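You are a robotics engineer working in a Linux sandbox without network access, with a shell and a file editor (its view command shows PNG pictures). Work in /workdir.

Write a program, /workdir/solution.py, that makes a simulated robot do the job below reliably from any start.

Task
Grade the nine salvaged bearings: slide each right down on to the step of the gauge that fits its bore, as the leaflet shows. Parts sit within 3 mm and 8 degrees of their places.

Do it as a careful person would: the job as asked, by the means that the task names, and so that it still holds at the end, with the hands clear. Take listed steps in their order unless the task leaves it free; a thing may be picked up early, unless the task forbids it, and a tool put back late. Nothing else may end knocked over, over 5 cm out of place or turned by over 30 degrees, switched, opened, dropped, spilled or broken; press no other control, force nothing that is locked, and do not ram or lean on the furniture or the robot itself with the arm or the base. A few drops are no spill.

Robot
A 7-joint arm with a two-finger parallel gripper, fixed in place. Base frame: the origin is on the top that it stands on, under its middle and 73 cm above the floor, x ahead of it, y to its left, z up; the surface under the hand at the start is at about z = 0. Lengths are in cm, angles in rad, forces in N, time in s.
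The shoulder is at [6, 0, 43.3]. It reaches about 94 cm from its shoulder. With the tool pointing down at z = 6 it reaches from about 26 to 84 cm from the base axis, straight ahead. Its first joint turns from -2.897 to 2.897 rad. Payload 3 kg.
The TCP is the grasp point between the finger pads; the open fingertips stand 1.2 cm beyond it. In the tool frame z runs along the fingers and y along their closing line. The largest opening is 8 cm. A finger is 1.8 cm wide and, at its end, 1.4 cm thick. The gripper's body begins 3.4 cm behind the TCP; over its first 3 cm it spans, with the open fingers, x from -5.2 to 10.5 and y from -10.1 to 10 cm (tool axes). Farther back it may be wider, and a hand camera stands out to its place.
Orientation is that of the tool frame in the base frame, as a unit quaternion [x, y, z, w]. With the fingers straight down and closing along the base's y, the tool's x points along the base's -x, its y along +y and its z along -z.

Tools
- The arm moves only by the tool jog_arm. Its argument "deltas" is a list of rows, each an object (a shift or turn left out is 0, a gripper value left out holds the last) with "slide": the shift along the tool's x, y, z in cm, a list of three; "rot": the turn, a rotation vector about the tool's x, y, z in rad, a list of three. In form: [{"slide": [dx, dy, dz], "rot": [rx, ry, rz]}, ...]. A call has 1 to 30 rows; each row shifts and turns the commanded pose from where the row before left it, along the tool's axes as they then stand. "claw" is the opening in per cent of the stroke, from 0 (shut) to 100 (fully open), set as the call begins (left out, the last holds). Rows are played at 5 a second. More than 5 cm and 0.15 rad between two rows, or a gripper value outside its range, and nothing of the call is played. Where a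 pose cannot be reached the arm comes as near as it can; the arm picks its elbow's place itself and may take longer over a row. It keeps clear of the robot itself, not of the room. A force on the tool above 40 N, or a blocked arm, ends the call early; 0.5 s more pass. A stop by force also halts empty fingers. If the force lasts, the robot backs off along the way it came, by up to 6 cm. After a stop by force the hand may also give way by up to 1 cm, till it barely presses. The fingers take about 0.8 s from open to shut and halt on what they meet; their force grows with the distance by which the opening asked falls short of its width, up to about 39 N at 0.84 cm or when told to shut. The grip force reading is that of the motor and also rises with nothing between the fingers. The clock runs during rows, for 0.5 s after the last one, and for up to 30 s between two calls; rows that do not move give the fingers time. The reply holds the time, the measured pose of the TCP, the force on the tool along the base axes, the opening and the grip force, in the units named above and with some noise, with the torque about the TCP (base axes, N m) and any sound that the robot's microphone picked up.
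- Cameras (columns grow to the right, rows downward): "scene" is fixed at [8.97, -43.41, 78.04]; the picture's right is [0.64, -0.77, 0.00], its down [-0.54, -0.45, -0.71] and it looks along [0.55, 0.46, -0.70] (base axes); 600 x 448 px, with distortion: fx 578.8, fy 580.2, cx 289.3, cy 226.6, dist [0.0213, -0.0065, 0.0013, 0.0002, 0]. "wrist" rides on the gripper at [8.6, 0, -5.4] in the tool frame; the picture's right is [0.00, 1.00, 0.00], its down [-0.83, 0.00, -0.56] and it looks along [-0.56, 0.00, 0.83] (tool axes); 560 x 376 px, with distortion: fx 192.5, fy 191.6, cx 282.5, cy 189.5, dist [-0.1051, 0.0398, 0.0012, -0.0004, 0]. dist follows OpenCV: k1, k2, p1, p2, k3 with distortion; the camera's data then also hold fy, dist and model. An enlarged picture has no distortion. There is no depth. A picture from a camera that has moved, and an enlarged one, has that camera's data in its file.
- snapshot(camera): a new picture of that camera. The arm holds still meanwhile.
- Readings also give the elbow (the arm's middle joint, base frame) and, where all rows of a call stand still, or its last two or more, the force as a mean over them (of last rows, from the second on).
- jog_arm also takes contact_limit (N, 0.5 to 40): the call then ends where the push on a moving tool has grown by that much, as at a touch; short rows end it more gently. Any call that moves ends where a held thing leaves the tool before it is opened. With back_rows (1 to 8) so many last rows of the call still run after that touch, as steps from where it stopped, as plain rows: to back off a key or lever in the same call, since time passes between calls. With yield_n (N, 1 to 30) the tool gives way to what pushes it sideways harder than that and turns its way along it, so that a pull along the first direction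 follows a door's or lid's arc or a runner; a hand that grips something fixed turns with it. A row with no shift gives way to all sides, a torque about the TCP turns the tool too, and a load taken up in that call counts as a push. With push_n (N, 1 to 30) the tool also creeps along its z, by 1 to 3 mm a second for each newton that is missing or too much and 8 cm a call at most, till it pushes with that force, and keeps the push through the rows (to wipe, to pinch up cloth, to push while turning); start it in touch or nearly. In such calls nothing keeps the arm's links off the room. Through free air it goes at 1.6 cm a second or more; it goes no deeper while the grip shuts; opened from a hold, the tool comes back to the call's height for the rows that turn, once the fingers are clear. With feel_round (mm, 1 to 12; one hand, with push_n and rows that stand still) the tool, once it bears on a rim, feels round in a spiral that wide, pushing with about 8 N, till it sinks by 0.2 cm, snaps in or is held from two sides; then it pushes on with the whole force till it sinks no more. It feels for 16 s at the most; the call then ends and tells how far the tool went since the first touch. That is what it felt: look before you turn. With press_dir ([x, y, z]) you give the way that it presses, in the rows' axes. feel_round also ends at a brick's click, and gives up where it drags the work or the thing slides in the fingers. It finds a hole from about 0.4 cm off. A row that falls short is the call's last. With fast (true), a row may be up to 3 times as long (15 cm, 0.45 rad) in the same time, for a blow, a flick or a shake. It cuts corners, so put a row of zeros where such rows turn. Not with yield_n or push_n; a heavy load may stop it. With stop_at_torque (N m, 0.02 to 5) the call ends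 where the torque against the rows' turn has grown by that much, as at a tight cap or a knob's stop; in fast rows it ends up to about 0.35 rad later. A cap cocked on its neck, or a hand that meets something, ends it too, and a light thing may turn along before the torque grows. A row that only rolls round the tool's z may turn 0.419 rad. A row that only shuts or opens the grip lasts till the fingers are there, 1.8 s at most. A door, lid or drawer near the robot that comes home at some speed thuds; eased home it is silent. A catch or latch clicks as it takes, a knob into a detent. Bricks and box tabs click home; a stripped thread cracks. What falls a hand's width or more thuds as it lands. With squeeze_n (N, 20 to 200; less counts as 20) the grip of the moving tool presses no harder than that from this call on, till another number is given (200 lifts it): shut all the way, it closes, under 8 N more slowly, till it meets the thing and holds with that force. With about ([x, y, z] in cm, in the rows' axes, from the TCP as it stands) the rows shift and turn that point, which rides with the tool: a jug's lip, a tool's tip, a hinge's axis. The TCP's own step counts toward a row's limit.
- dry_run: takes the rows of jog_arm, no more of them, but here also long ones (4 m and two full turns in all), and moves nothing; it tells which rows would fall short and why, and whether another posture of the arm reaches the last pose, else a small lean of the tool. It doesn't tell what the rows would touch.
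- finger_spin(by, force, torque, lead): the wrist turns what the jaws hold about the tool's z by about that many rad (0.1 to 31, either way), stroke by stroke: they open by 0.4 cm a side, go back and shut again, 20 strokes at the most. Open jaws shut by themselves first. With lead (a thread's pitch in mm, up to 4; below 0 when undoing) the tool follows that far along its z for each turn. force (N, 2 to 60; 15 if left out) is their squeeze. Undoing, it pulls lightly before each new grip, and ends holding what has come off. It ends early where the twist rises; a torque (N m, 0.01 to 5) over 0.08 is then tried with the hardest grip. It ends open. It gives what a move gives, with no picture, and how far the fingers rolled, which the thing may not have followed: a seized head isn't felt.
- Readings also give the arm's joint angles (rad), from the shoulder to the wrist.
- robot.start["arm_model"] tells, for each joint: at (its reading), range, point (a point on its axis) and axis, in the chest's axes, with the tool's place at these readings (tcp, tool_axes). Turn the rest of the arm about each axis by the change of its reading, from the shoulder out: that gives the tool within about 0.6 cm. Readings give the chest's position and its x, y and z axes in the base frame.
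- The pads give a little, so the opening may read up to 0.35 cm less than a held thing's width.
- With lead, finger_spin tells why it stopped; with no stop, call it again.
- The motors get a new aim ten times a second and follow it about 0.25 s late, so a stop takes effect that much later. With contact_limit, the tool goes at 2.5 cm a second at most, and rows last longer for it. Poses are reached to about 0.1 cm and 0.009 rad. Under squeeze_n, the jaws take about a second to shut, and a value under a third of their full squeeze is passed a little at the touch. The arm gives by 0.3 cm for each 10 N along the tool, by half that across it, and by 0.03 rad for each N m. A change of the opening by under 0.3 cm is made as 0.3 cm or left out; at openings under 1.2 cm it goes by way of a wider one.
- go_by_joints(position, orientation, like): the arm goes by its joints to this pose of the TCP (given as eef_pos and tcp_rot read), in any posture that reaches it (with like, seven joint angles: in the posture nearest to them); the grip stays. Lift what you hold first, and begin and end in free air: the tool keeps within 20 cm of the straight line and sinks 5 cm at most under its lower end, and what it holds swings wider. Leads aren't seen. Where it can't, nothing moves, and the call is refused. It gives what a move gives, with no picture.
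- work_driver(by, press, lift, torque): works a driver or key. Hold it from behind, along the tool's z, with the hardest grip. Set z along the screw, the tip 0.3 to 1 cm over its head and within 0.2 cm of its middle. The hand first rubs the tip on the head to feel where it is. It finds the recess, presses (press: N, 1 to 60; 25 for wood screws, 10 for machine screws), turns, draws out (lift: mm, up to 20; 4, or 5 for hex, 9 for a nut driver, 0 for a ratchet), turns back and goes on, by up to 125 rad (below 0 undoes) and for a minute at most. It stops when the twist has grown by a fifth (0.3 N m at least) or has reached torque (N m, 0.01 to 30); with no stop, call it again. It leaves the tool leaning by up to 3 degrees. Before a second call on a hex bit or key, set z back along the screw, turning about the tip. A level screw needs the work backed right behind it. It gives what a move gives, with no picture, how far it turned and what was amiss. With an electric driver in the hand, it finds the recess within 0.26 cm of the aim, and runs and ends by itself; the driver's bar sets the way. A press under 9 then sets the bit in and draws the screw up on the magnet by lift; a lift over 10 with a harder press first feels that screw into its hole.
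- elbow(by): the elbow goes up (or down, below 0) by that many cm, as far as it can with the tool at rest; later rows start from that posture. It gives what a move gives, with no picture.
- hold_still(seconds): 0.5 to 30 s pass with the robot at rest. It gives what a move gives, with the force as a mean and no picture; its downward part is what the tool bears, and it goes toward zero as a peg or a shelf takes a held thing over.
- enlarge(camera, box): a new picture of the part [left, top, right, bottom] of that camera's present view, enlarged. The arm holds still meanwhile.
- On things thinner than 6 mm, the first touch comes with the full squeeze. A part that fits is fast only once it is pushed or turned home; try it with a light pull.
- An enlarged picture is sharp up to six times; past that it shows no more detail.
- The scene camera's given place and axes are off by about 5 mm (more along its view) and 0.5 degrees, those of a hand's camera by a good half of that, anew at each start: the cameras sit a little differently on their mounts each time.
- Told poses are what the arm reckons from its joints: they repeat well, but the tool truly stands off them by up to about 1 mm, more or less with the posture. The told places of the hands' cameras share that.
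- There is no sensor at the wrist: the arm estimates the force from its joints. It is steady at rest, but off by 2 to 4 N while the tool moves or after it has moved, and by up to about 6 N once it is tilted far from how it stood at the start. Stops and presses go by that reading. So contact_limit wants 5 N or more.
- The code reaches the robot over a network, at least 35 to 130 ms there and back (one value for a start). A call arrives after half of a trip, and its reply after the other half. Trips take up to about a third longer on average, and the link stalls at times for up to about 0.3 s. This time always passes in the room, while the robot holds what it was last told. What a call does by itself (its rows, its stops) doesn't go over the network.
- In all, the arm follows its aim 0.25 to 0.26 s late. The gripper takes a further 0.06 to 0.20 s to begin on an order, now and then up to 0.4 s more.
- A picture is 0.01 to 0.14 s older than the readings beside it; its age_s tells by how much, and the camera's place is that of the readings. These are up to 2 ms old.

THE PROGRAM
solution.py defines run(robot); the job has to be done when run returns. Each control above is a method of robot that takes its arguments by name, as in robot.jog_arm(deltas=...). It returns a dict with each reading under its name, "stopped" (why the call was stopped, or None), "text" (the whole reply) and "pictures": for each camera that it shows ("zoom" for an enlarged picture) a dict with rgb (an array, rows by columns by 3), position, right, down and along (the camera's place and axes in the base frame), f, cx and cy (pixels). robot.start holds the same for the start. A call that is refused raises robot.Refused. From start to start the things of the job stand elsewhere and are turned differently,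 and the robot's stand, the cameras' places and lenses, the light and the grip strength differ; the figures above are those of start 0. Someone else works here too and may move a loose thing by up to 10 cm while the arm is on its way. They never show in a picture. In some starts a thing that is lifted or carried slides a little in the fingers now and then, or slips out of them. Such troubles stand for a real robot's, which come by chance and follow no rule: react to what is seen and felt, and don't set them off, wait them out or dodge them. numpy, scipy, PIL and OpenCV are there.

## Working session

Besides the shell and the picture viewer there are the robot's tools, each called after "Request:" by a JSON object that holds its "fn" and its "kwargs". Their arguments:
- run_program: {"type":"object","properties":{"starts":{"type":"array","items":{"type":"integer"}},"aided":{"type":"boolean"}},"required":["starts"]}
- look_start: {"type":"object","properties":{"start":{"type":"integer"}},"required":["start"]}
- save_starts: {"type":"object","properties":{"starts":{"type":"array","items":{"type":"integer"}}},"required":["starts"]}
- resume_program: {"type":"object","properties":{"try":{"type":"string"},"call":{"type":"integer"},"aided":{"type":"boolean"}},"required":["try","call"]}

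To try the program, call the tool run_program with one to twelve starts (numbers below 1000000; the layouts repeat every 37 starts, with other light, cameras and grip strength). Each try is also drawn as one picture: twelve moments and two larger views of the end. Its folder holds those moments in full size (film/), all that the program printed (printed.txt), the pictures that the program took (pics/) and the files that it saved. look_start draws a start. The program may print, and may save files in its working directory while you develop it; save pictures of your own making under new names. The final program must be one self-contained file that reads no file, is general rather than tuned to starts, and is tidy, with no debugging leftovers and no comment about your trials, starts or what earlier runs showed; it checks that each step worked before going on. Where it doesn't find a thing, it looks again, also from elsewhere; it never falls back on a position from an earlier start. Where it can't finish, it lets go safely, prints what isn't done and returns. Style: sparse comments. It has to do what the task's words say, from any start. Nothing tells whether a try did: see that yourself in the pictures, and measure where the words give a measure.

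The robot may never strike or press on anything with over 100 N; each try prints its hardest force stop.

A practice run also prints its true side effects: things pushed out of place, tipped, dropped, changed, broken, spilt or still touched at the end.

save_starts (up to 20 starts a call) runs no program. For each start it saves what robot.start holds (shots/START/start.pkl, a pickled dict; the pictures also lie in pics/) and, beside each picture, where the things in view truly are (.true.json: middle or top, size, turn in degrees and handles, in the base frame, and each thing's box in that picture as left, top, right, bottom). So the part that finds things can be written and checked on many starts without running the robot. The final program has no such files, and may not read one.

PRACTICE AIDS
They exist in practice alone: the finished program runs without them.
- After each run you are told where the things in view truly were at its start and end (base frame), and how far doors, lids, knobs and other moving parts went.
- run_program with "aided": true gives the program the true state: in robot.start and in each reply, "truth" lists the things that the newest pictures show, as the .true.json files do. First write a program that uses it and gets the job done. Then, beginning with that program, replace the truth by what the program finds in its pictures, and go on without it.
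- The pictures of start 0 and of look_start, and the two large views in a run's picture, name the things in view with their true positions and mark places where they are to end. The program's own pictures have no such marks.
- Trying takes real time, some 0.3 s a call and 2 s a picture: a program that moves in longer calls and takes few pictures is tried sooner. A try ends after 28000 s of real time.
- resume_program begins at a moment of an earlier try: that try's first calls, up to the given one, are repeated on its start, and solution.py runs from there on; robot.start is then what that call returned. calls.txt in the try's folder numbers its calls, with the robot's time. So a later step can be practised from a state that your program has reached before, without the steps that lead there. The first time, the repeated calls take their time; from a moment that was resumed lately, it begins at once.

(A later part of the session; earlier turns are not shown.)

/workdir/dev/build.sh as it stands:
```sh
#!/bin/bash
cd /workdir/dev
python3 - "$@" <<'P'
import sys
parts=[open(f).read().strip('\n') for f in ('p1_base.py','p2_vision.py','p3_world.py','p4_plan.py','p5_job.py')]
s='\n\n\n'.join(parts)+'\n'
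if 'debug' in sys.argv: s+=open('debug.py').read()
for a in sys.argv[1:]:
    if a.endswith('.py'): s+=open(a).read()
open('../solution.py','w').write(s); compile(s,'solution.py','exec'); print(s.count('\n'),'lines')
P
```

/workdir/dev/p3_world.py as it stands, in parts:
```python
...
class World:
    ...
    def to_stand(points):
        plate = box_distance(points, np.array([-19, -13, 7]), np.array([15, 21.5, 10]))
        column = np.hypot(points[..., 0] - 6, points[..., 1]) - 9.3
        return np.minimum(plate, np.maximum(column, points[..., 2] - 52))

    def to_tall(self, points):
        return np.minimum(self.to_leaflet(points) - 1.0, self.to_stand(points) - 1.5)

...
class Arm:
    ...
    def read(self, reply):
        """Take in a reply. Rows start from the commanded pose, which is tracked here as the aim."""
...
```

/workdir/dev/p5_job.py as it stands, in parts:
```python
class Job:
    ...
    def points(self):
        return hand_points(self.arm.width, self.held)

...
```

```bash
cd /workdir/dev; cat t_plan.py; cat rl.py; cat util.py; ls ../runs ../shots | head -80
```

```text
import pickle,time,sys,types
from util import truth
exec(''.join(open(f).read() for f in ('p1_base.py','p2_vision.py','p3_world.py','p4_plan.py')))
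np.set_printoptions(precision=2,suppress=True,linewidth=200)
def setup(s):
    d=pickle.load(open(f'../shots/{s}/start.pkl','rb')); T=truth(s)
    arm=Arm(types.SimpleNamespace(start=d)); w=World()
    pose=lambda t: np.r_[t['centre'][:2],np.radians(t['yaw'])]
    if 'bearing gauge' in T: w.gauge=pose(T['bearing gauge'])
    else:
        g=find_plate(Picture(d['pictures']['scene']))[0]; g[2]=np.round(g[2]/(np.pi/4))*np.pi/4
        if np.cos(g[2])*g[0]+np.sin(g[2])*g[1]<0: g[2]+=np.pi
        w.gauge=g
    w.board=np.r_[placed(w.gauge,[0,-1.5,0])[:2],w.gauge[2]]
    w.leaflet=pose(T['leaflet']) if 'leaflet' in T else find_leaflet([Picture(d['pictures']['scene'])],w.gauge)[0]
    for k in KINDS:
        t=T.get(k.name+' bearing')
        if t is None: print('   missing',k.name); continue
        c=np.array(t['centre']); n=UP
        if t['tilt']:
            l=local(w.board,c); e=np.abs(l[:2])-BOARD[:2]; o=np.zeros(3); o[e.argmax()]=np.sign(l[e.argmax()])
            a=np.radians(t['tilt']); n=turn(w.board[2]*UP)@o*np.sin(a)+UP*np.cos(a)
            c[2]=k.outer*np.sin(a)+k.width/2*np.cos(a)-0.02
        else: c[2]=t['foot_top_z'][0]+k.width/2
        w.loose[k]=w.settled(Ring(k,c+n*k.width/2,n,1))
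    return arm,w,Planner(arm,w)
if __name__=='__main__':
  for s in map(int,sys.argv[1:]):
    arm,w,P=setup(s); print('start',s,'gauge',w.gauge)
    for k in KINDS:
        if k not in w.loose: continue
        r=w.loose[k]; t=time.time(); g=next(P.grasps(r),None); t1=time.time()
        if g is None: print('  ',k.name,'NO GRASP',r.top,r.normal); del w.loose[k]; continue
        rt=P.route(g.joints,hand_points(opening_for(k))); t2=time.time(); arm.joints=g.joints; del w.loose[k]
        h=grasped(k,g.option[1]); p=next(P.seatings(h),None); t3=time.time()
        rt2=p and P.route(p.joints,hand_points(2*k.outer,h)); t4=time.time()
        if p: arm.joints=p.joints
        w.seated[k]=w.seat(k)
        print('   %-12s'%k.name,r.top,'tilt %2.0f'%np.degrees(angle(r.normal,UP)),'grasp %.1f'%g.cost,np.degrees(g.option[:2]).round(),g.option[2],'rows',rt and len(rt),'| place',p and ('%.1f'%p.cost,round(np.degrees(p.option[0]-w.gauge[2])),float(p.option[1])),'rows',rt2 and len(rt2),'maxz',rt2 and round(max(x.position[2] for x in rt2)),'t %.1f %.1f %.1f %.1f'%(t1-t,t2-t1,t3-t2,t4-t3))
import pickle,glob,sys,time
from util import load
from mont import mont
exec(''.join(open('/workdir/dev/'+f).read() for f in ('p1_base.py','p2_vision.py','p3_world.py','p4_plan.py')))
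np.set_printoptions(precision=3,suppress=True,linewidth=200)
class Run:
    def __init__(s,name):
        s.dir=glob.glob(f'/workdir/runs/{name}*')[0]
        s.files=sorted(glob.glob(s.dir+'/pics/*.png'),key=lambda f:int(f.split('/')[-1].split('_')[0]))[2:]
        try: s.log=pickle.load(open(s.dir+'/log.pkl','rb'))
        except Exception: s.log=[]
    def entry(s,n): return [e for e in s.log if e[1]==n]
    def pic(s,n):
        p=Picture(load(s.files[n-1])); e=s.entry(n)
        if e: p.position,p.axes=e[0][2],e[0][3]
        return p
def draw(p,pts,k=1,col=(0,255,0),im=None):
    if im is None: im=cv2.resize(np.ascontiguousarray(p.data['rgb'][:,:,::-1]),None,fx=k,fy=k,interpolation=cv2.INTER_CUBIC)
    for u in p.project(pts): cv2.circle(im,tuple(np.round(((u+.5)*k-.5)*16).astype(int)),12,col,-1,cv2.LINE_AA,4)
    return im
import numpy as np, cv2, json, pickle, glob
def load(path):
    p=json.load(open(path[:-4]+'.json'))
    for k in ('position','right','down','along','dist'):
        if k in p: p[k]=np.array(p[k],float)
    p['rgb']=cv2.imread(path)[:,:,::-1].copy()
    return p
def proj(p,X):
    X=np.asarray(X,float)-p['position']
    z=X@p['along']; x=X@p['right']/z; y=X@p['down']/z
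    if 'dist' in p:
        k1,k2,p1,p2,k3=p['dist']; r=x*x+y*y; g=1+r*(k1+r*(k2+r*k3))
        x,y=x*g+2*p1*x*y+p2*(r+2*x*x), y*g+p1*(r+2*y*y)+2*p2*x*y
    return np.stack([p['f']*x+p['cx'],p.get('fy',p['f'])*y+p['cy']],-1)
def ortho(p,x0,x1,y0,y1,z,s):
    xs=np.arange(x0,x1,1/s); ys=np.arange(y1,y0,-1/s)
    X,Y=np.meshgrid(xs,ys); uv=proj(p,np.stack([X,Y,np.full_like(X,z)],-1)).astype(np.float32)
    return cv2.remap(p['rgb'],uv[...,0],uv[...,1],cv2.INTER_LINEAR)
def truth(s):
    T={}
    for c in ('scene','wrist'):
        for t in json.load(open(f'/workdir/shots/{s}/pics/000_{c}.true.json'))['things']: T[t['name']]=t
    return T
../runs:
003_start1
004_start0
005_start0
006_start0
007_start0
008_start0
009_start0
010_start0
011_start0

../shots:
0
1
10
11
12
13
14
15
16
17
18
19
2
20
21
22
23
24
25
26
27
28
29
3
30
31
32
33
34
35
36
4
5
6
7
8
9
```

```bash
cd /workdir/dev; python3 - <<'P'
s=open('p3_world.py').read()
s=s.replace("""        column = np.hypot(points[..., 0] - 6, points[..., 1]) - 9.3
""","""        column = np.hypot(points[..., 0] - 6, points[..., 1]) - 8.4
""").replace("self.to_stand(points) - 1.5)","self.to_stand(points) - 0.5)")
open('p3_world.py','w').write(s)
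P
(OMP_NUM_THREADS=1 timeout 550 python3 t_plan.py 3 14 > /tmp/a.txt 2>&1 &  OMP_NUM_THREADS=1 timeout 550 python3 t_plan.py 29 25 > /tmp/b.txt 2>&1; wait); cat /tmp/a.txt /tmp/b.txt
```

```text
start 3 gauge [32.9  42.1   0.79]
   large black  [43.3 63.   2.5] tilt  0 grasp 1.9 [-45.  45.] 0.0 rows 16 | place ('1.2', 90, 0.0) rows 36 maxz 16 t 6.0 0.4 0.3 0.5
   large red    [15.6 22.6  2.7] tilt  0 grasp 1.3 [90. 45.] 1.0 rows 12 | place ('0.9', 90, 0.0) rows 16 maxz 24 t 4.1 0.3 0.3 0.4
   large blue   [57.1 44.9  2.6] tilt  0 grasp 1.1 [120.  45.] 0.0 rows 14 | place ('0.4', 45, 0.0) rows 9 maxz 13 t 1.6 0.4 0.2 0.4
   medium red   [54.4 61.5  2.4] tilt  0 grasp 1.3 [-135.   20.] 0.0 rows 30 | place ('0.5', 15, 0.0) rows 33 maxz 29 t 1.7 0.3 0.1 0.5
   medium blue  [18.  33.9  2.4] tilt  0 grasp 1.2 [60. 15.] 0.0 rows 11 | place ('0.2', 15, 0.0) rows 15 maxz 24 t 2.8 0.4 0.2 0.4
   medium black NO GRASP [ 6.54 24.14  1.96] [-0.46 -0.46  0.75]
   small blue   [22.5 20.8  2.2] tilt  0 grasp 0.3 [45. 35.] 0.0 rows 14 | place ('0.2', 15, 0.0) rows 12 maxz 18 t 0.8 0.4 0.1 0.3
   small black  [47.6 50.2  2.1] tilt  0 grasp 0.5 [45. 30.] 0.0 rows 12 | place ('0.2', 15, 0.0) rows 8 maxz 16 t 0.8 0.3 0.2 0.3
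   small red    [21.9 28.3  2. ] tilt  0 grasp 2.2 [105.  20.] 0.0 rows 13 | place ('0.4', 15, 0.0) rows 13 maxz 19 t 5.9 0.4 0.2 0.6
start 14 gauge [50.6  17.3   0.79]
   large black  [59.4 35.4  2.5] tilt  0 grasp 1.4 [90. 45.] 0.0 rows 18 | place ('1.0', -90, 0.0) rows 27 maxz 22 t 5.2 0.3 0.3 0.5
   large red    [32.  -3.2  2.7] tilt  0 grasp 1.0 [15. 40.] 0.0 rows 13 | place ('0.8', -30, 0.0) rows 16 maxz 18 t 2.8 0.3 0.2 0.3
   large blue   [74.  28.5  2.6] tilt  0 grasp 1.3 [-75.  45.] 0.0 rows 21 | place ('0.4', -30, 0.0) rows 18 maxz 13 t 1.5 0.4 0.2 0.3
   medium red   [70.7 34.7  2.4] tilt  0 grasp 1.1 [-60.  35.] 0.0 rows 17 | place ('0.3', -30, 0.0) rows 18 maxz 24 t 1.1 0.3 0.1 0.4
   medium blue  [32.5  9.2  2.4] tilt  0 grasp 0.5 [15. 30.] 0.0 rows 9 | place ('0.2', -30, 0.0) rows 17 maxz 23 t 1.2 0.4 0.2 0.4
   medium black [20.5  0.2  1.1] tilt  0 grasp 4.4 [30. 40.] 1.0 rows 15 | place ('0.4', -15, 0.0) rows 18 maxz 18 t 3.1 0.4 0.1 0.6
   small blue   [39.7 -5.9  2.2] tilt  0 grasp 0.5 [-15.  35.] 0.0 rows 15 | place ('0.1', -30, 0.0) rows 9 maxz 13 t 0.8 0.4 0.1 0.3
   small black  [65.  28.3  2.1] tilt  0 grasp 0.6 [30. 25.] 0.0 rows 13 | place ('0.2', -15, 0.0) rows 8 maxz 16 t 1.1 0.3 0.1 0.3
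   small red    [36.1  2.7  2. ] tilt  0 grasp 0.3 [15. 35.] 0.0 rows 16 | place ('0.3', -15, 0.0) rows 19 maxz 24 t 0.9 0.4 0.2 0.4
start 29 gauge [53.   1.5  0. ]
   large black  [73.3  7.9  2.5] tilt  0 grasp 1.7 [-60.  40.] 0.0 rows 14 | place ('1.3', -30, 0.0) rows 13 maxz 23 t 6.4 0.4 0.3 0.5
   large red    [19.82 -5.1   2.08] tilt 14 grasp 3.6 [-30.  55.] 0.0 rows 13 | place ('1.5', -90, 0.0) rows 13 maxz 13 t 3.5 0.4 0.5 0.3
   large blue   [ 72.1 -12.2   2.6] tilt  0 grasp 1.1 [-90.  45.] 0.0 rows 9 | place ('0.3', 0, 0.0) rows 17 maxz 13 t 1.7 0.4 0.2 0.4
   medium red   [79.5 -0.5  2.4] tilt  0 grasp 1.1 [-90.  30.] 0.0 rows 19 | place ('0.4', 0, 0.0) rows 20 maxz 18 t 1.2 0.3 0.2 0.7
   medium blue  [35.  12.6  2.4] tilt  0 grasp 0.9 [-30.  35.] 0.0 rows 10 | place ('0.5', -30, 0.0) rows 14 maxz 18 t 2.0 0.4 0.2 0.3
   medium black [27.4 12.4  2.3] tilt  0 grasp 1.5 [-30.  45.] 0.0 rows 14 | place ('0.4', 0, 0.0) rows 20 maxz 24 t 2.9 0.4 0.1 0.5
   small blue   [ 36.3 -12.6   2.2] tilt  0 grasp 0.5 [-30.  35.] 0.0 rows 14 | place ('0.1', 0, 0.0) rows 9 maxz 13 t 0.8 0.5 0.1 0.3
   small black  [74.4 -6.1  2.1] tilt  0 grasp 0.8 [60. 35.] 0.0 rows 17 | place ('0.3', 0, 0.0) rows 13 maxz 16 t 1.0 0.5 0.1 0.3
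   small red    [38.3 -6.6  2. ] tilt  0 grasp 1.1 [-75.  35.] 0.0 rows 16 | place ('0.4', 0, 0.0) rows 18 maxz 18 t 2.9 0.4 0.1 0.4
start 25 gauge [58.12 11.5  -0.  ]
   large black  [76.5 20.9  2.5] tilt  0 grasp 3.1 [-90.  30.] 0.0 rows 25 | place ('3.1', 30, 0.5) rows 22 maxz 22 t 8.2 0.7 0.4 0.4
   large red    [35.7 11.1  2.7] tilt  0 grasp 1.2 [-30.  45.] 0.0 rows 14 | place ('1.0', 90, 0.0) rows 26 maxz 23 t 4.9 0.4 0.3 0.5
   large blue   [82.1 -0.4  2.6] tilt  0 grasp 1.5 [120.  45.] 0.0 rows 14 | place ('0.7', 60, 0.0) rows 13 maxz 13 t 2.5 0.4 0.2 0.3
   medium red   [84.5  9.5  2.4] tilt  0 grasp 1.3 [-180.   20.] 0.0 rows 24 | place ('0.5', 15, 0.0) rows 31 maxz 29 t 1.5 0.4 0.2 0.4
   medium blue  [38.8 20.8  2.4] tilt  0 grasp 0.5 [60. 35.] 0.0 rows 11 | place ('0.3', 30, 0.0) rows 13 maxz 18 t 1.3 0.3 0.2 0.4
   medium black [27.9  25.67  1.8 ] tilt 29 grasp 2.9 [-105.   10.] 0.0 rows None | place ('0.6', 120, 0.0) rows None maxz None t 2.7 2.4 0.1 0.7
   small blue   [38.9 -3.1  2.2] tilt  0 grasp 0.5 [ 0. 35.] 0.0 rows 28 | place ('0.2', 15, 0.0) rows 13 maxz 18 t 0.8 0.3 0.1 0.3
   small black  [76.6 14.2  2.1] tilt  0 grasp 1.0 [90. 35.] 0.0 rows 20 | place ('0.3', 15, 0.0) rows 16 maxz 16 t 1.1 0.3 0.1 0.4
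   small red    [41.9 12.2  2. ] tilt  0 grasp 1.9 [150.  35.] 0.0 rows 26 | place ('0.7', 30, 0.0) rows 21 maxz 21 t 4.9 0.3 0.1 0.5
```

```bash
cd /workdir/dev; ./build.sh debug
```

```text
1264 lines
```

Request:
{"fn": "run_program", "kwargs": {"starts": [0], "aided": true}}

```text
start 0: the program ran to its end; ended at 474 s after 270 calls; force stops 0; side effects: none; picture: runs/012_start0/film.png
truly, at the start (base frame, cm): large black bearing middle [79.2, 17.6, 1.9], turned 161.0 degrees; medium red bearing middle [84.5, 4.5, 1.8], turned 0.0 degrees; small blue bearing middle [41.2, -0.8, 1.7], turned 36.0 degrees; large red bearing middle [31.4, 1.4, 2.0], turned -26.0 degrees; medium blue bearing middle [40.3, 11.1, 1.8], turned 164.0 degrees; small black bearing middle [74.2, 2.1, 1.7], turned 151.0 degrees; large blue bearing middle [72.4, -8.2, 1.9], turned 20.0 degrees; medium black bearing middle [27.7, 12.0, 1.8], turned 75.0 degrees; small red bearing middle [40.5, 4.5, 1.6], turned 0.0 degrees; bearing gauge middle [58.0, 6.5, 5.3], turned 0.0 degrees; leaflet middle [53.0, 34.2, 13.3], turned -6.0 degrees; bearing board middle [58.0, 5.0, 0.6], turned 0.0 degrees
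truly, at the end (base frame, cm): large black bearing middle [49.5, 7.0, 4.3], turned 162.0 degrees; medium red bearing middle [49.5, 7.0, 6.2], turned -165.0 degrees; small blue bearing middle [49.5, 7.0, 8.0], turned 111.0 degrees; large red bearing middle [58.1, 7.0, 4.4], turned 19.0 degrees; medium blue bearing middle [58.0, 7.0, 6.4], turned 164.0 degrees; small black bearing middle [58.0, 7.0, 8.2], turned 164.0 degrees; large blue bearing middle [66.5, 7.0, 4.3], turned -9.0 degrees; medium black bearing middle [66.5, 7.0, 6.3], turned 59.0 degrees; small red bearing middle [66.5, 7.0, 7.9], turned 104.0 degrees; bearing gauge middle [58.0, 6.5, 5.3], turned 0.0 degrees; bearing board middle [58.0, 5.0, 0.6], turned 0.0 degrees; leaflet middle [53.0, 34.2, 13.3], turned -6.0 degrees
9]/0
  [ 619 1.1] measure_held: top [-0.38  0.    0.7 ] pitch 8.8 roll -0.2 w 2.85
  [ 631 2.3] find_rings: #70 doubt
        small black 0.81 c [57.94  7.01  8.3 ] tilt 0.1 ERR [-0.06  0.01  0.1 ]/0
  [ 631 17.9] grade: ======== small black True [58.0, 7.0, 8.2]
  [ 642 4.9] go: cost 1.8 opt [-105.   35.    0.] at [40.48  4.43 10.83] q [-0.07  0.38  0.02  2.66  1.66  0.67  0.16] plan-q [ 0.04 -0.   -0.04  0.   -0.    0.01  0.01]
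  [ 644 0.4] find_rings: #71 doubt
        small red 0.97 c [40.52  4.57  1.84] tilt 0.4 ERR [0.02 0.07 0.24]/0
  [ 654 0.6] find_rings: #72 doubt
        small red 0.87 c [40.55  4.62  9.53] tilt 0.4 ERR [0.05 0.12 0.13]/0
  [ 654 0.7] measure_held: top [-0.5   0.    0.74] pitch 35.2 roll -0.1 w 2.25
  [ 660 0.7] go: cost 0.6 opt [0. 0.] at [70.51  6.93 12.71] q [ 0.13  1.2  -0.08  0.92  0.12  1.65  0.05] plan-q [ 0.04  0.01 -0.09 -0.01  0.08  0.01 -0.03]
  [ 661 0.2] locate_post: #73 post 2 shift [-0.01  0.01  0.03] score 0.91
  [ 665 0.7] find_rings: #74 doubt
        small red 0.90 c [66.49  7.   10.19] tilt 0.2 ERR [-0.01  0.    0.19]/0
  [ 665 0.7] measure_held: top [-0.51  0.01  0.75] pitch 35.1 roll -0.1 w 2.25
    STOP jog_arm stopped in row 7: the force on the tool changed by as much as was asked; the commanded pos [66.55, 7.0, 10.66] [-0.5, -1.2, 0.5] 2.25
    EXTRA {'stopped in row 7': "the force on the tool changed by as much as was asked; the commanded pose now lies on the row's line, as far along as the tool got"}
  [ 672 0.7] find_rings: #75 doubt
        small red 0.88 c [66.54  7.03  9.38] tilt 4.1 ERR [-0.06  0.03  0.18]/4
  [ 672 0.8] measure_held: top [-0.52  0.    0.74] pitch 30.8 roll -0.1 w 2.25
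  [ 676 0.7] find_rings: #76 doubt
        small red 0.85 c [66.55  7.08 11.47] tilt 4.4 ERR [-0.05  0.08  0.17]/5
  [ 676 0.7] measure_held: top [-0.52  0.    0.74] pitch 31.0 roll -0.1 w 2.25
  [ 680 0.5] go: cost 0.1 opt [0. 0.] at [71.15  6.99 12.75] q [ 0.14  1.13 -0.08  1.02  0.11  1.54  0.05] plan-q [ 0.05  0.01 -0.09 -0.02  0.07  0.02 -0.03]
  [ 681 0.2] locate_post: #77 post 2 shift [-0.    0.02  0.04] score 0.90
  [ 684 0.7] find_rings: #78 doubt
        small red 0.86 c [66.59  7.04 10.22] tilt 0.6 ERR [-0.01  0.04  0.12]/1
  [ 684 0.7] measure_held: top [-0.52  0.    0.74] pitch 31.0 roll -0.4 w 2.25
  [ 696 1.0] find_rings: #79 doubt
        small red 0.82 c [66.49  7.03  8.09] tilt 0.2 ERR [-0.01  0.03  0.19]/0
  [ 696 11.7] grade: ======== small red True [66.5, 7.0, 7.9]
All nine bearings are seated.
```

View /workdir/runs/012_start0/film.png

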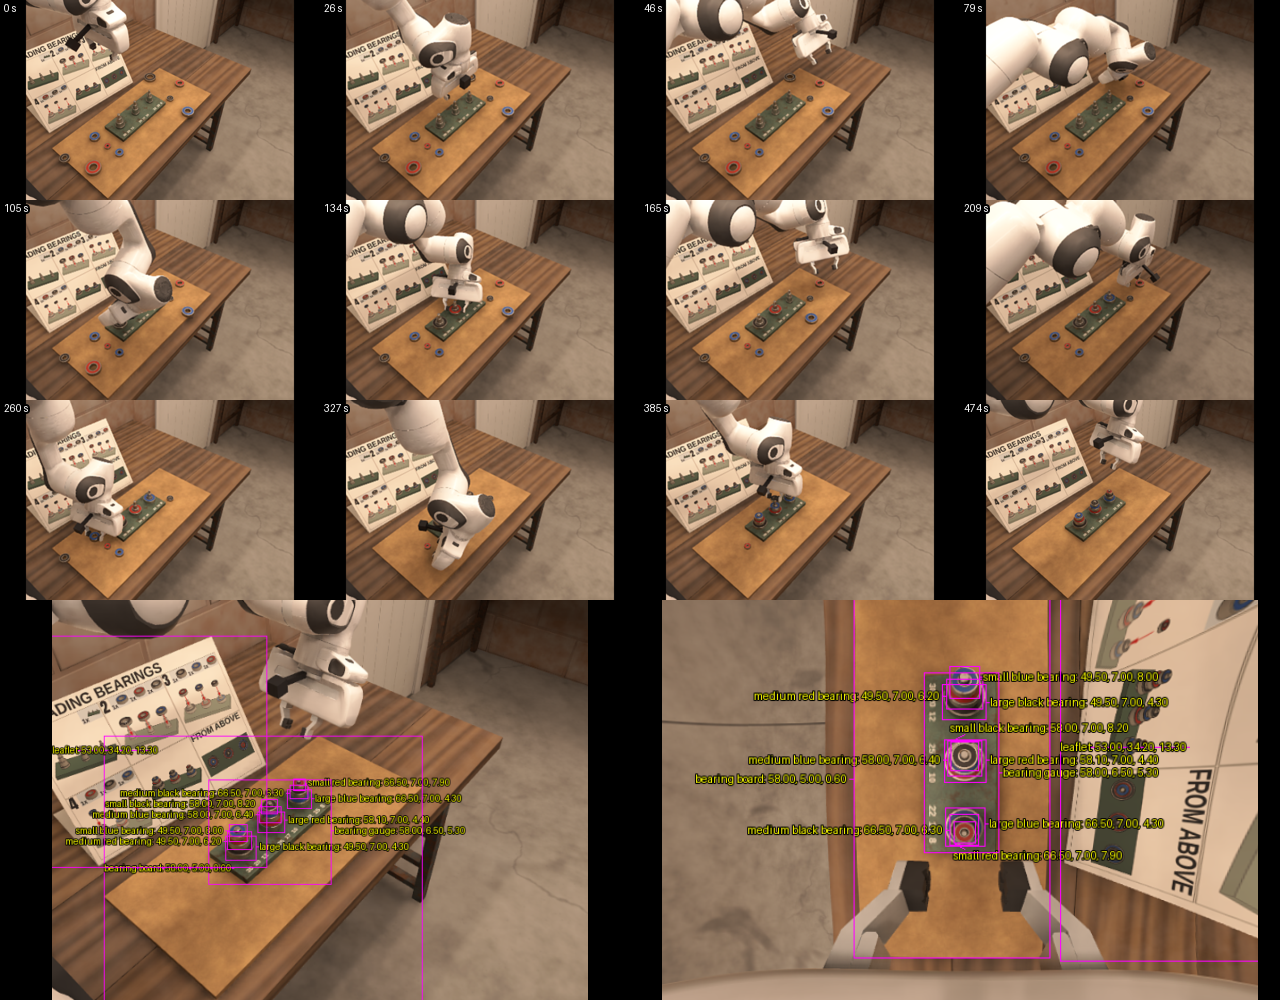

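```bash
cd /workdir; cut -c1-200 runs/012_start0/printed.txt
```

```text
  [   1 0.6] find_plate: ('#None', ('ERR', array([-0.25, -0.12,  0.  ])), 0.79)
  [   2 0.4] find_plate: ('#None', ('ERR', array([-0.12,  0.25,  0.  ])), 0.59)
  [   5 0.5] go: cost 22.8 opt [ 0. 35.  3.] at [64.51  6.34 32.5 ] q [ 0.09  0.63 -0.01  1.4   0.05  1.72  0.08] plan-q [ 0.01 -0.   -0.01  0.    0.   -0.   -0.  ]
  [   7 0.6] find_plate: ('#1', ('ERR', array([ 0.25,  0.12, -0.57])), 0.66)
  [   8 0.1] locate_post: #2 post 0 shift [-0.15 -0.    0.02] score 0.59
  [   8 0.1] locate_post: #2 post 2 shift [-0.09  0.16 -0.02] score 0.65
  [   8 0.1] locate_post: #2 post 0 shift [-0.33  0.99 -0.14] score 0.46
  [   8 0.1] locate_post: #2 post 2 shift [-0.11  0.99  0.04] score 0.33
  [  12 0.6] go: cost 12.9 opt [90.  5.  3.] at [58.51 19.96 39.98] q [ 0.13  0.09  0.26  2.03 -0.12  1.06 -1.12] plan-q [-0.25  0.01  0.26 -0.   -0.03  0.01  0.02]
  [  13 0.3] find_leaflet: (('ERR', array([0.16, 0.11, 1.33])), 0.62)
  [  16 0.6] go: cost 0.4 opt [90.  5.  3.] at [58.25  2.01 28.26] q [-0.05  0.15  0.1   2.3  -0.16  0.71 -1.39] plan-q [-0.11  0.    0.11 -0.   -0.03  0.01  0.02]
  [  17 0.6] locate_post: #4 post 0 shift [-0.45 -0.24  0.21] score 0.70
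  [  19 0.5] locate_post: #5 post 2 shift [-0.4  -0.02  0.15] score 0.73
  [  21 0.4] go: cost 0.5 opt [90.  5.  3.] at [58.3   8.23 15.76] q [ 0.07  0.45  0.08  2.26 -0.28  0.46 -1.17] plan-q [-0.14  0.    0.12 -0.01 -0.12  0.01  0.09]
  [  24 0.9] locate_post: #6 post 0 shift [-0.37 -0.34  0.18] score 0.75
  [  26 0.8] locate_post: #7 post 2 shift [-0.33 -0.15  0.16] score 0.72
  [  30 0.5] go: cost 0.7 opt [-90.   5.   3.] at [58.27  6.06 15.71] q [ 0.48  0.47 -0.34  2.27  0.55  0.46  1.25] plan-q [ 0.42  0.03 -0.38 -0.02  0.38  0.06 -0.27]
  [  33 0.8] locate_post: #8 post 0 shift [-0.11 -0.07  0.14] score 0.71
  [  35 0.8] locate_post: #9 post 2 shift [-0.08  0.12  0.2 ] score 0.80
  [  35 0.0] calibrate: (array([-0.03,  0.13,  0.25]), array([ 6.6 , -5.81,  1.05]), ('ERR', array([ 0.03,  0.02, -0.06])), array([0.12, 0.16, 0.12, 0.15, 0.15, 0.09]))
  [  35 0.2] find_leaflet: (('ERR', array([0.16, 0.11, 0.09])), 0.63)
  [  35 0.3] find_board: (('ERR', array([ 0.03, -0.04, -0.06])), 0.89)
  [  40 0.5] go: cost 0.7 opt [30. 35.  3.] at [39.01 15.84 19.59] q [ 0.5   0.26 -0.04  2.4  -0.03  1.1  -0.04] plan-q [ 0.04  0.   -0.04 -0.    0.01  0.   -0.  ]
  [  44 2.3] find_rings: #10 doubt
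        large red 0.96 c [31.45  1.46  2.06] tilt 0.5 ERR [0.05 0.06 0.06]/0
        medium blue 0.95 c [40.29 11.11  2.  ] tilt 0.3 ERR [-0.01  0.01  0.2 ]/0
        small blue 0.91 c [41.19 -0.74  1.84] tilt 0.7 ERR [-0.01  0.06  0.14]/0
        medium black 0.89 c [27.8  12.02  1.95] tilt 0.4 ERR [0.1  0.02 0.15]/0
        small red 0.71 c [40.51  4.5   1.69] tilt 2.5 ERR [0.01 0.   0.09]/0
  [  48 0.5] go: cost 0.5 opt [ 0. 35.  3.] at [39.71 -3.02 19.55] q [ 0.22  0.21 -0.28  2.49  0.02  1.06 -0.09] plan-q [ 0.29  0.01 -0.28  0.    0.06 -0.   -0.05]
  [  52 2.9] find_rings: #11 doubt
        large red 0.94 c [31.45  1.39  2.1 ] tilt 1.1 ERR [ 0.05 -0.01  0.1 ]/0
        small blue 0.91 c [41.16 -0.83  1.92] tilt 0.5 ERR [-0.04 -0.03  0.22]/0
        medium blue 0.88 c [40.29 11.02  1.95] tilt 0.5 ERR [-0.01 -0.08  0.15]/0
        medium black 0.85 c [27.8  11.87  1.98] tilt 0.5 ERR [ 0.1  -0.13  0.18]/0
        small red 0.78 c [40.5   4.48  1.67] tilt 2.4 ERR [-0.   -0.02  0.07]/0
  [  57 0.5] go: cost 1.3 opt [90. 35.  3.] at [81.09  2.65 19.56] q [ 0.27  1.04 -0.16  1.11 -0.5   1.17 -1.16] plan-q [ 0.02  0.01 -0.04 -0.01  0.04 -0.   -0.02]
  [  60 2.0] find_rings: #12 doubt
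        medium red 0.95 c [84.54  4.49  1.94] tilt 0.6 ERR [ 0.04 -0.01  0.14]/0
        large blue 0.94 c [72.52 -8.11  2.09] tilt 0.2 ERR [0.12 0.09 0.19]/0
        small black 0.85 c [74.32  2.09  1.93] tilt 0.7 ERR [ 0.12 -0.01  0.23]/0
  [  64 0.6] go: cost 0.9 opt [105.  35.   3.] at [79.6  18.5  19.61] q [ 0.44  1.04 -0.1   1.1  -0.57  1.15 -1.18] plan-q [-0.01 -0.    0.02 -0.   -0.02  0.01  0.01]
  [  67 1.9] find_rings: #13 doubt
        large black 0.94 c [79.25 17.61  2.  ] tilt 1.5 ERR [0.05 0.01 0.1 ]/0
        medium red 0.87 c [84.51  4.59  1.97] tilt 0.4 ERR [0.01 0.09 0.17]/0
        small black 0.84 c [74.28  2.23  1.85] tilt 0.7 ERR [0.08 0.13 0.15]/0
  [  85 6.8] go: cost 2.0 opt [-90.  45.   0.] at [79.21 17.58 10.85] q [0.03 1.15 0.09 1.18 0.89 0.98 1.05] plan-q [ 0.07 -0.01 -0.11 -0.01  0.12  0.04 -0.04]
  [  88 1.1] find_rings: #14 doubt
        large black 0.94 c [79.2  17.59  1.99] tilt 0.2 ERR [-0.   -0.01  0.09]/0
  [ 104 0.8] find_rings: #15 doubt
        large black 0.91 c [79.17 17.65  9.7 ] tilt 0.3 ERR [0.07 0.05 0.1 ]/0
  [ 104 0.8] measure_held: top [-0.26 -0.    0.35] pitch 44.8 roll -0.3 w 5.43
  [ 112 0.9] go: cost 1.3 opt [-90.   0.] at [49.44  1.97 13.  ] q [-0.21  0.47  0.04  2.38  1.12  0.86  0.39] plan-q [ 0.07 -0.   -0.06 -0.    0.03  0.02 -0.02]
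  [ 113 0.1] locate_post: #16 post 0 shift [-0.01 -0.05  0.01] score 0.87
  [ 117 1.2] find_rings: #17 doubt
        large black 0.92 c [49.53  6.95 10.63] tilt 0.4 ERR [0.03 0.05 0.03]/0
  [ 117 1.2] measure_held: top [-0.26 -0.    0.36] pitch 45.2 roll -0.2 w 5.43
    STOP jog_arm stopped in row 13: the force on the tool changed by as much as was asked; the commanded po [49.55, 6.92, 5.42] [-0.9, 2.2, 2.3] 5.43
    EXTRA {'stopped in row 13': "the force on the tool changed by as much as was asked; the commanded pose now lies on the row's line, as far along as the tool got"}
  [ 140 1.0] find_rings: #18 doubt
        large black 0.78 c [49.52  7.01  4.37] tilt 0.9 ERR [0.02 0.01 0.07]/0
  [ 140 1.0] measure_held: top [-0.25 -0.    0.34] pitch 44.5 roll -0.0 w 5.43
  [ 147 0.9] find_rings: #19 doubt
        large black 0.93 c [49.51  7.    4.4 ] tilt 0.5 ERR [ 0.01 -0.    0.1 ]/0
  [ 147 13.2] grade: ======== large black True [49.5, 7.0, 4.3]
  [ 156 3.2] go: cost 0.9 opt [-15.  45.   0.] at [31.47  1.26 10.78] q [-0.04  0.43  0.    2.59  0.21  0.91  0.03] plan-q [ 0.03  0.   -0.03 -0.    0.02  0.   -0.02]
  [ 159 1.4] find_rings: #20 doubt
        large red 0.92 c [31.41  1.42  2.1 ] tilt 0.5 ERR [0.01 0.02 0.1 ]/0
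  [ 175 0.7] find_rings: #21 doubt
        large red 0.92 c [31.36  1.42  9.81] tilt 0.6 ERR [-0.04  0.02  0.11]/0
  [ 175 0.7] measure_held: top [-0.14  0.    0.16] pitch 44.5 roll 0.2 w 5.08
  [ 185 0.8] go: cost 1.0 opt [30.  0.] at [62.14  9.41 13.21] q [ 0.2   0.97  0.04  1.36 -0.23  1.57 -0.19] plan-q [-0.06 -0.    0.08  0.   -0.06  0.01  0.03]
  [ 186 0.2] locate_post: #22 post 1 shift [ 0.   -0.01  0.03] score 0.81
  [ 191 0.7] find_rings: #23 doubt
        large red 0.91 c [58.08  7.02 10.89] tilt 0.2 ERR [-0.02  0.02  0.09]/0
  [ 191 0.7] measure_held: top [-0.14  0.    0.16] pitch 44.1 roll 0.4 w 5.08
    STOP jog_arm stopped in row 14: the force on the tool changed by as much as was asked; the commanded po [58.02, 7.01, 5.41] [-1.0, -1.3, 1.8] 5.08
    EXTRA {'stopped in row 14': "the force on the tool changed by as much as was asked; the commanded pose now lies on the row's line, as far along as the tool got"}
  [ 210 0.7] find_rings: #24 doubt
        large red 0.77 c [58.01  7.01  4.48] tilt 0.1 ERR [0.01 0.01 0.08]/1
  [ 210 0.8] measure_held: top [-0.14  0.    0.16] pitch 44.2 roll 0.4 w 5.08
  [ 216 0.7] find_rings: #25 doubt
        large red 0.87 c [58.03  7.05  4.5 ] tilt 1.9 ERR [0.03 0.05 0.1 ]/0
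  [ 216 8.8] grade: ======== large red True [58.0, 7.0, 4.4]
  [ 227 3.8] go: cost 1.1 opt [60. 45.  0.] at [72.55 -8.05 10.86] q [ 0.1   1.13 -0.07  1.16 -0.58  1.37 -0.72] plan-q [-0.03 -0.01  0.05  0.   -0.04  0.01  0.02]
  [ 229 1.4] find_rings: #26 doubt
        large blue 0.96 c [72.41 -8.22  2.08] tilt 0.6 ERR [ 0.01 -0.02  0.18]/0
large blue bearing: the fingers did not close on it
  [ 242 0.6] go: cost 0.8 opt [60. 35.  3.] at [75.34 -3.23 19.57] q [ 0.09  0.99 -0.01  1.15 -0.49  1.41 -0.78] plan-q [-0.05  0.01  0.07 -0.02 -0.06  0.02  0.02]
  [ 245 1.5] find_rings: #27 doubt
        large blue 0.95 c [65.33 -5.31  2.1 ] tilt 0.1 ERR [ 0.03 -0.01  0.2 ]/0
        small black 0.87 c [74.19  1.92  2.13] tilt 0.8 ERR [-0.01 -0.18  0.43]/0
  [ 250 2.0] go: cost 0.6 opt [ 0. 40.  0.] at [65.32 -5.32 10.83] q [-0.05  1.07 -0.03  1.22 -0.02  1.55 -0.07] plan-q [ 0.01 -0.   -0.02  0.01  0.02 -0.   -0.01]
  [ 253 1.6] find_rings: #28 doubt
        large blue 0.94 c [65.23 -5.31  2.05] tilt 0.4 ERR [-0.07 -0.01  0.15]/0
  [ 266 0.7] find_rings: #29 doubt
        large blue 0.89 c [65.25 -5.33  9.75] tilt 0.7 ERR [-0.05 -0.03  0.05]/0
  [ 266 0.7] measure_held: top [-0.22  0.01  0.16] pitch 40.3 roll 0.7 w 4.95
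  [ 270 0.5] go: cost 0.7 opt [-30.   0.] at [70.02  5.   12.82] q [-0.05  1.14  0.04  1.04  0.29  1.58  0.41] plan-q [ 0.01 -0.   -0.01  0.01  0.01 -0.   -0.01]
  [ 272 0.3] locate_post: #30 post 2 shift [-0.01 -0.01  0.03] score 0.84
  [ 275 0.7] find_rings: #31 doubt
        large blue 0.87 c [66.53  7.   10.46] tilt 0.6 ERR [0.03 0.1  0.06]/1
  [ 275 0.8] measure_held: top [-0.23  0.01  0.16] pitch 41.0 roll 0.3 w 4.95
  [ 291 0.7] find_rings: #32 doubt
        large blue 0.88 c [66.53  7.02  4.47] tilt 0.7 ERR [0.03 0.02 0.17]/0
  [ 291 14.4] grade: ======== large blue True [66.5, 7.0, 4.3]
  [ 305 1.7] go: cost 1.3 opt [-180.   20.    0.] at [84.7   4.56 10.74] q [-0.1   1.11  0.2   1.31 -0.42  0.41 -2.83] plan-q [-0.17  0.02  0.21 -0.02 -0.39  0.03  0.22]
  [ 307 1.1] find_rings: #33 doubt
        medium red 0.86 c [84.6   4.5   2.01] tilt 0.8 ERR [ 0.1  -0.    0.21]/0
  [ 324 0.7] find_rings: #34 doubt
        medium red 0.77 c [84.52  4.59  9.73] tilt 0.4 ERR [ 0.02 -0.01  0.13]/0
  [ 324 0.8] measure_held: top [-0.29 -0.    0.39] pitch 19.8 roll 0.1 w 4.12
  [ 336 0.6] go: cost 0.6 opt [15.  0.] at [55.61  8.66 12.89] q [ 0.43  0.58 -0.24  2.09  0.14  0.83 -0.18] plan-q [ 0.24  0.02 -0.24 -0.    0.18  0.   -0.12]
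  [ 337 0.2] locate_post: #35 post 0 shift [-0.02 -0.02  0.01] score 0.87
  [ 342 0.8] find_rings: #36 doubt
        medium red 0.86 c [49.46  6.99 10.62] tilt 0.3 ERR [-0.04 -0.01  0.12]/0
  [ 342 0.8] measure_held: top [-0.29 -0.    0.39] pitch 20.0 roll 0.1 w 4.12
  [ 357 0.8] find_rings: #37 doubt
        medium red 0.80 c [49.5   7.01  6.35] tilt 0.2 ERR [0.   0.01 0.15]/0
  [ 357 6.2] grade: ======== medium red True [49.5, 7.0, 6.2]
  [ 363 1.9] go: cost 0.6 opt [15. 25.  0.] at [40.19 11.03 10.73] q [ 0.53  0.42 -0.19  2.51  0.17  0.66 -0.09] plan-q [ 0.23  0.01 -0.19  0.    0.14  0.   -0.11]
  [ 366 1.5] find_rings: #38 doubt
        small red 0.93 c [40.45  4.56  1.81] tilt 0.3 ERR [-0.05  0.06  0.21]/0
        medium blue 0.88 c [40.26 11.1   1.98] tilt 0.6 ERR [-0.04 -0.    0.18]/0
  [ 383 0.8] find_rings: #39 doubt
        medium blue 0.84 c [40.22 11.13  9.7 ] tilt 0.4 ERR [-0.08  0.03  0.1 ]/0
  [ 383 0.8] measure_held: top [-0.19  0.    0.4 ] pitch 25.1 roll 0.3 w 3.89
  [ 390 0.6] go: cost 0.3 opt [15.  0.] at [63.35  8.51 13.06] q [ 0.36  0.79 -0.23  1.68  0.14  1.13 -0.19] plan-q [ 0.19  0.01 -0.22  0.    0.18  0.   -0.11]
  [ 392 0.2] locate_post: #40 post 1 shift [-0.03  0.    0.01] score 0.90
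  [ 396 1.0] find_rings: #41 doubt
        medium blue 0.88 c [58.02  7.05 10.7 ] tilt 0.1 ERR [-0.08  0.05  0.1 ]/0
  [ 396 1.0] measure_held: top [-0.19  0.    0.41] pitch 25.2 roll 0.4 w 3.89
    STOP jog_arm stopped in row 13: the force on the tool changed by as much as was asked; the commanded po [57.98, 6.98, 7.54] [-0.8, 0.8, 1.0] 3.89
    EXTRA {'stopped in row 13': "the force on the tool changed by as much as was asked; the commanded pose now lies on the row's line, as far along as the tool got"}
  [ 415 0.9] find_rings: #42 doubt
        medium blue 0.75 c [57.97  6.99  6.49] tilt 0.2 ERR [-0.03 -0.01  0.09]/0
  [ 415 0.9] measure_held: top [-0.19  0.    0.4 ] pitch 25.5 roll 0.2 w 3.89
  [ 421 0.9] find_rings: #43 doubt
        medium blue 0.82 c [57.98  7.02  6.55] tilt 0.5 ERR [-0.02  0.02  0.15]/0
  [ 421 8.2] grade: ======== medium blue True [58.0, 7.0, 6.4]
  [ 428 1.6] go: cost 0.6 opt [30. 35.  0.] at [27.83 11.87 10.94] q [ 0.64  0.33 -0.12  2.73  0.06  0.7  -0.06] plan-q [ 0.14  0.   -0.12 -0.    0.08  0.   -0.06]
  [ 430 0.7] find_rings: #44 doubt
        medium black 0.92 c [27.67 12.    1.95] tilt 0.7 ERR [-0.03  0.    0.15]/0
  [ 442 0.7] find_rings: #45 doubt
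        medium black 0.92 c [27.64 11.97  9.61] tilt 0.9 ERR [-0.06 -0.03  0.11]/1
  [ 442 0.7] measure_held: top [-0.39  0.    0.54] pitch 35.5 roll 0.4 w 3.38
  [ 447 0.7] go: cost 0.5 opt [15.  0.] at [70.26  8.04 12.84] q [ 0.25  1.19 -0.19  0.93  0.1   1.64 -0.17] plan-q [ 0.1   0.01 -0.18  0.01  0.15 -0.   -0.06]
  [ 449 0.3] locate_post: #46 post 2 shift [ 0.01 -0.01  0.03] score 0.87
  [ 452 0.8] find_rings: #47 doubt
        medium black 0.91 c [66.57  7.09 10.32] tilt 0.1 ERR [-0.03 -0.01  0.12]/0
  [ 452 0.8] measure_held: top [-0.39  0.    0.54] pitch 35.5 roll 0.4 w 3.38
  [ 467 0.9] find_rings: #48 doubt
        medium black 0.87 c [66.48  6.99  6.41] tilt 0.3 ERR [-0.02 -0.01  0.11]/0
  [ 467 6.2] grade: ======== medium black True [66.5, 7.0, 6.3]
  [ 474 2.9] go: cost 1.2 opt [-60.  35.   0.] at [41.12 -0.83 11.  ] q [ 0.15  0.44 -0.29  2.5   0.84  0.84  0.14] plan-q [ 0.42  0.02 -0.38 -0.02  0.19  0.11 -0.13]
  [ 476 0.9] find_rings: #49 doubt
        small blue 0.95 c [41.2  -0.77  1.89] tilt 0.3 ERR [0.   0.03 0.19]/0
        small red 0.60 c [40.53  4.5   1.75] tilt 4.6 ERR [0.03 0.   0.15]/0
  [ 488 0.8] find_rings: #50 doubt
        small blue 0.78 c [41.22 -0.78  9.64] tilt 0.4 ERR [0.02 0.12 0.14]/0
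  [ 488 0.8] measure_held: top [-0.4   0.01  0.56] pitch 35.1 roll 0.3 w 3.08
  [ 495 0.5] go: cost 0.3 opt [15.  0.] at [53.4   8.01 13.02] q [ 0.39  0.66 -0.21  1.95  0.1   1.16 -0.15] plan-q [ 0.2   0.01 -0.21  0.    0.14  0.   -0.1 ]
  [ 496 0.1] locate_post: #51 post 0 shift [0.   0.   0.03] score 0.86
  [ 500 0.9] find_rings: #52 doubt
        small blue 0.90 c [49.54  7.01 10.55] tilt 0.2 ERR [-0.06  0.01  0.15]/0
  [ 500 0.9] measure_held: top [-0.41  0.01  0.57] pitch 35.0 roll 0.1 w 3.08
  [ 515 1.1] find_rings: #53 doubt
        small blue 0.87 c [49.52  7.03  8.16] tilt 0.4 ERR [0.02 0.03 0.16]/0
  [ 515 7.6] grade: ======== small blue True [49.5, 7.0, 8.0]
  [ 520 1.8] go: cost 0.9 opt [ 0. 20.  0.] at [74.13  2.05 11.  ] q [ 0.16  1.09 -0.2   1.16  0.2   1.26 -0.06] plan-q [ 0.13  0.02 -0.2  -0.01  0.19  0.02 -0.09]
  [ 522 0.5] find_rings: #54 doubt
        small black 0.97 c [74.17  2.08  1.83] tilt 0.1 ERR [-0.03 -0.02  0.13]/0
  [ 533 0.6] find_rings: #55 doubt
        small black 0.85 c [73.99  2.11  9.4 ] tilt 0.3 ERR [-0.11  0.01  0.2 ]/0
  [ 533 0.6] measure_held: top [-0.34  0.    0.72] pitch 19.8 roll 0.3 w 2.85
  [ 537 0.5] go: cost 0.2 opt [15.  0.] at [64.16  8.64 13.16] q [ 0.34  0.76 -0.2   1.73  0.13  1.01 -0.18] plan-q [ 0.18  0.02 -0.2  -0.01  0.16  0.01 -0.1 ]
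  [ 539 0.2] locate_post: #56 post 1 shift [-0.01  0.    0.04] score 0.87
  [ 544 0.9] find_rings: #57 doubt
        small black 0.89 c [58.1   6.89 10.55] tilt 0.5 ERR [-0.1  -0.01  0.15]/0
  [ 544 1.0] measure_held: top [-0.36  0.    0.74] pitch 20.3 roll 0.2 w 2.85
    STOP jog_arm stopped in row 7: the force on the tool changed by as much as was asked; the commanded pos [57.93, 6.99, 10.94] [-1.2, -0.1, 0.9] 2.85
    EXTRA {'stopped in row 7': "the force on the tool changed by as much as was asked; the commanded pose now lies on the row's line, as far along as the tool got"}
  [ 553 0.9] find_rings: #58 doubt
        small black 0.91 c [57.97  7.02  9.71] tilt 4.9 ERR [-0.13  0.02  0.11]/5
  [ 553 0.9] measure_held: top [-0.35  0.    0.71] pitch 15.3 roll -0.1 w 2.85
  [ 557 0.8] find_rings: #59 doubt
        small black 0.89 c [57.97  7.09 11.89] tilt 5.2 ERR [-0.03 -0.01  0.09]/5
  [ 557 0.8] measure_held: top [-0.36  0.    0.72] pitch 15.4 roll -0.1 w 2.85
  [ 562 0.5] go: cost 0.1 opt [15.  0.] at [64.67  8.81 13.09] q [ 0.33  0.73 -0.18  1.8   0.13  0.89 -0.18] plan-q [ 0.16  0.01 -0.18  0.    0.16 -0.   -0.1 ]
  [ 563 0.2] locate_post: #60 post 1 shift [-0.03  0.03  0.04] score 0.87
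  [ 568 1.0] find_rings: #61 doubt
        small black 0.90 c [58.01  7.02 10.59] tilt 0.3 ERR [-0.09  0.02  0.09]/0
  [ 568 1.1] measure_held: top [-0.35  0.    0.71] pitch 15.3 roll -0.1 w 2.85
    STOP jog_arm stopped in row 6: the force on the tool changed by as much as was asked; the commanded pos [57.84, 6.97, 10.92] [-1.4, 0.1, 2.1] 2.85
    EXTRA {'stopped in row 6': "the force on the tool changed by as much as was asked; the commanded pose now lies on the row's line, as far along as the tool got"}
  [ 580 0.9] find_rings: #62 doubt
        small black 0.92 c [57.99  7.03  9.71] tilt 1.3 ERR [-0.11  0.03  0.11]/1
  [ 580 0.9] measure_held: top [-0.36  0.    0.71] pitch 14.1 roll -0.0 w 2.85
  [ 586 0.8] find_rings: #63 doubt
        small black 0.91 c [57.97  7.17 11.85] tilt 1.2 ERR [-0.13 -0.03  0.15]/1
  [ 586 0.8] measure_held: top [-0.36  0.    0.71] pitch 14.1 roll -0.0 w 2.85
  [ 590 0.5] go: cost 0.1 opt [15.  0.] at [64.8   8.79 13.04] q [ 0.31  0.72 -0.17  1.8   0.11  0.87 -0.17] plan-q [ 0.15  0.01 -0.16 -0.    0.14  0.01 -0.09]
  [ 591 0.2] locate_post: #64 post 1 shift [0.   0.04 0.03] score 0.88
  [ 596 0.8] find_rings: #65 doubt
        small black 0.91 c [58.11  7.06 10.57] tilt 0.2 ERR [-0.09 -0.04  0.17]/0
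  [ 596 0.8] measure_held: top [-0.36  0.    0.71] pitch 14.1 roll -0.0 w 2.85
    STOP jog_arm stopped in row 6: the force on the tool changed by as much as was asked; the commanded pos [57.93, 6.98, 10.93] [-0.5, -0.1, 2.5] 2.85
    EXTRA {'stopped in row 6': "the force on the tool changed by as much as was asked; the commanded pose now lies on the row's line, as far along as the tool got"}
  [ 604 0.9] find_rings: #66 doubt
        small black 0.92 c [58.07  7.02  9.74] tilt 5.4 ERR [-0.03  0.02  0.14]/5
  [ 604 1.0] measure_held: top [-0.38  0.    0.7 ] pitch 8.9 roll -0.2 w 2.85
  [ 608 1.1] find_rings: #67 doubt
        small black 0.90 c [58.11  7.09 11.89] tilt 4.8 ERR [-0.09 -0.01  0.09]/5
  [ 608 1.1] measure_held: top [-0.38  0.    0.7 ] pitch 8.9 roll -0.2 w 2.85
  [ 613 0.5] go: cost 0.1 opt [15.  0.] at [65.53  9.01 13.09] q [ 0.29  0.7  -0.14  1.86  0.12  0.74 -0.17] plan-q [ 0.13  0.01 -0.14 -0.    0.14  0.01 -0.09]
  [ 614 0.1] locate_post: #68 post 1 shift [0.01 0.   0.03] score 0.88
  [ 619 1.1] find_rings: #69 doubt
        small black 0.91 c [57.97  6.95 10.59] tilt 0.4 ERR [-0.13 -0.05  0.09]/0
  [ 619 1.1] measure_held: top [-0.38  0.    0.7 ] pitch 8.8 roll -0.2 w 2.85
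  [ 631 2.3] find_rings: #70 doubt
        small black 0.81 c [57.94  7.01  8.3 ] tilt 0.1 ERR [-0.06  0.01  0.1 ]/0
  [ 631 17.9] grade: ======== small black True [58.0, 7.0, 8.2]
  [ 642 4.9] go: cost 1.8 opt [-105.   35.    0.] at [40.48  4.43 10.83] q [-0.07  0.38  0.02  2.66  1.66  0.67  0.16] plan-q [ 0.04 -0.   -0.04  0.   -0.    0.01  0.01]
  [ 644 0.4] find_rings: #71 doubt
        small red 0.97 c [40.52  4.57  1.84] tilt 0.4 ERR [0.02 0.07 0.24]/0
  [ 654 0.6] find_rings: #72 doubt
        small red 0.87 c [40.55  4.62  9.53] tilt 0.4 ERR [0.05 0.12 0.13]/0
  [ 654 0.7] measure_held: top [-0.5   0.    0.74] pitch 35.2 roll -0.1 w 2.25
  [ 660 0.7] go: cost 0.6 opt [0. 0.] at [70.51  6.93 12.71] q [ 0.13  1.2  -0.08  0.92  0.12  1.65  0.05] plan-q [ 0.04  0.01 -0.09 -0.01  0.08  0.01 -0.03]
  [ 661 0.2] locate_post: #73 post 2 shift [-0.01  0.01  0.03] score 0.91
  [ 665 0.7] find_rings: #74 doubt
        small red 0.90 c [66.49  7.   10.19] tilt 0.2 ERR [-0.01  0.    0.19]/0
  [ 665 0.7] measure_held: top [-0.51  0.01  0.75] pitch 35.1 roll -0.1 w 2.25
    STOP jog_arm stopped in row 7: the force on the tool changed by as much as was asked; the commanded pos [66.55, 7.0, 10.66] [-0.5, -1.2, 0.5] 2.25
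    EXTRA {'stopped in row 7': "the force on the tool changed by as much as was asked; the commanded pose now lies on the row's line, as far along as the tool got"}
  [ 672 0.7] find_rings: #75 doubt
        small red 0.88 c [66.54  7.03  9.38] tilt 4.1 ERR [-0.06  0.03  0.18]/4
  [ 672 0.8] measure_held: top [-0.52  0.    0.74] pitch 30.8 roll -0.1 w 2.25
  [ 676 0.7] find_rings: #76 doubt
        small red 0.85 c [66.55  7.08 11.47] tilt 4.4 ERR [-0.05  0.08  0.17]/5
  [ 676 0.7] measure_held: top [-0.52  0.    0.74] pitch 31.0 roll -0.1 w 2.25
  [ 680 0.5] go: cost 0.1 opt [0. 0.] at [71.15  6.99 12.75] q [ 0.14  1.13 -0.08  1.02  0.11  1.54  0.05] plan-q [ 0.05  0.01 -0.09 -0.02  0.07  0.02 -0.03]
  [ 681 0.2] locate_post: #77 post 2 shift [-0.    0.02  0.04] score 0.90
  [ 684 0.7] find_rings: #78 doubt
        small red 0.86 c [66.59  7.04 10.22] tilt 0.6 ERR [-0.01  0.04  0.12]/1
  [ 684 0.7] measure_held: top [-0.52  0.    0.74] pitch 31.0 roll -0.4 w 2.25
  [ 696 1.0] find_rings: #79 doubt
        small red 0.82 c [66.49  7.03  8.09] tilt 0.2 ERR [-0.01  0.03  0.19]/0
  [ 696 11.7] grade: ======== small red True [66.5, 7.0, 7.9]
All nine bearings are seated.
```

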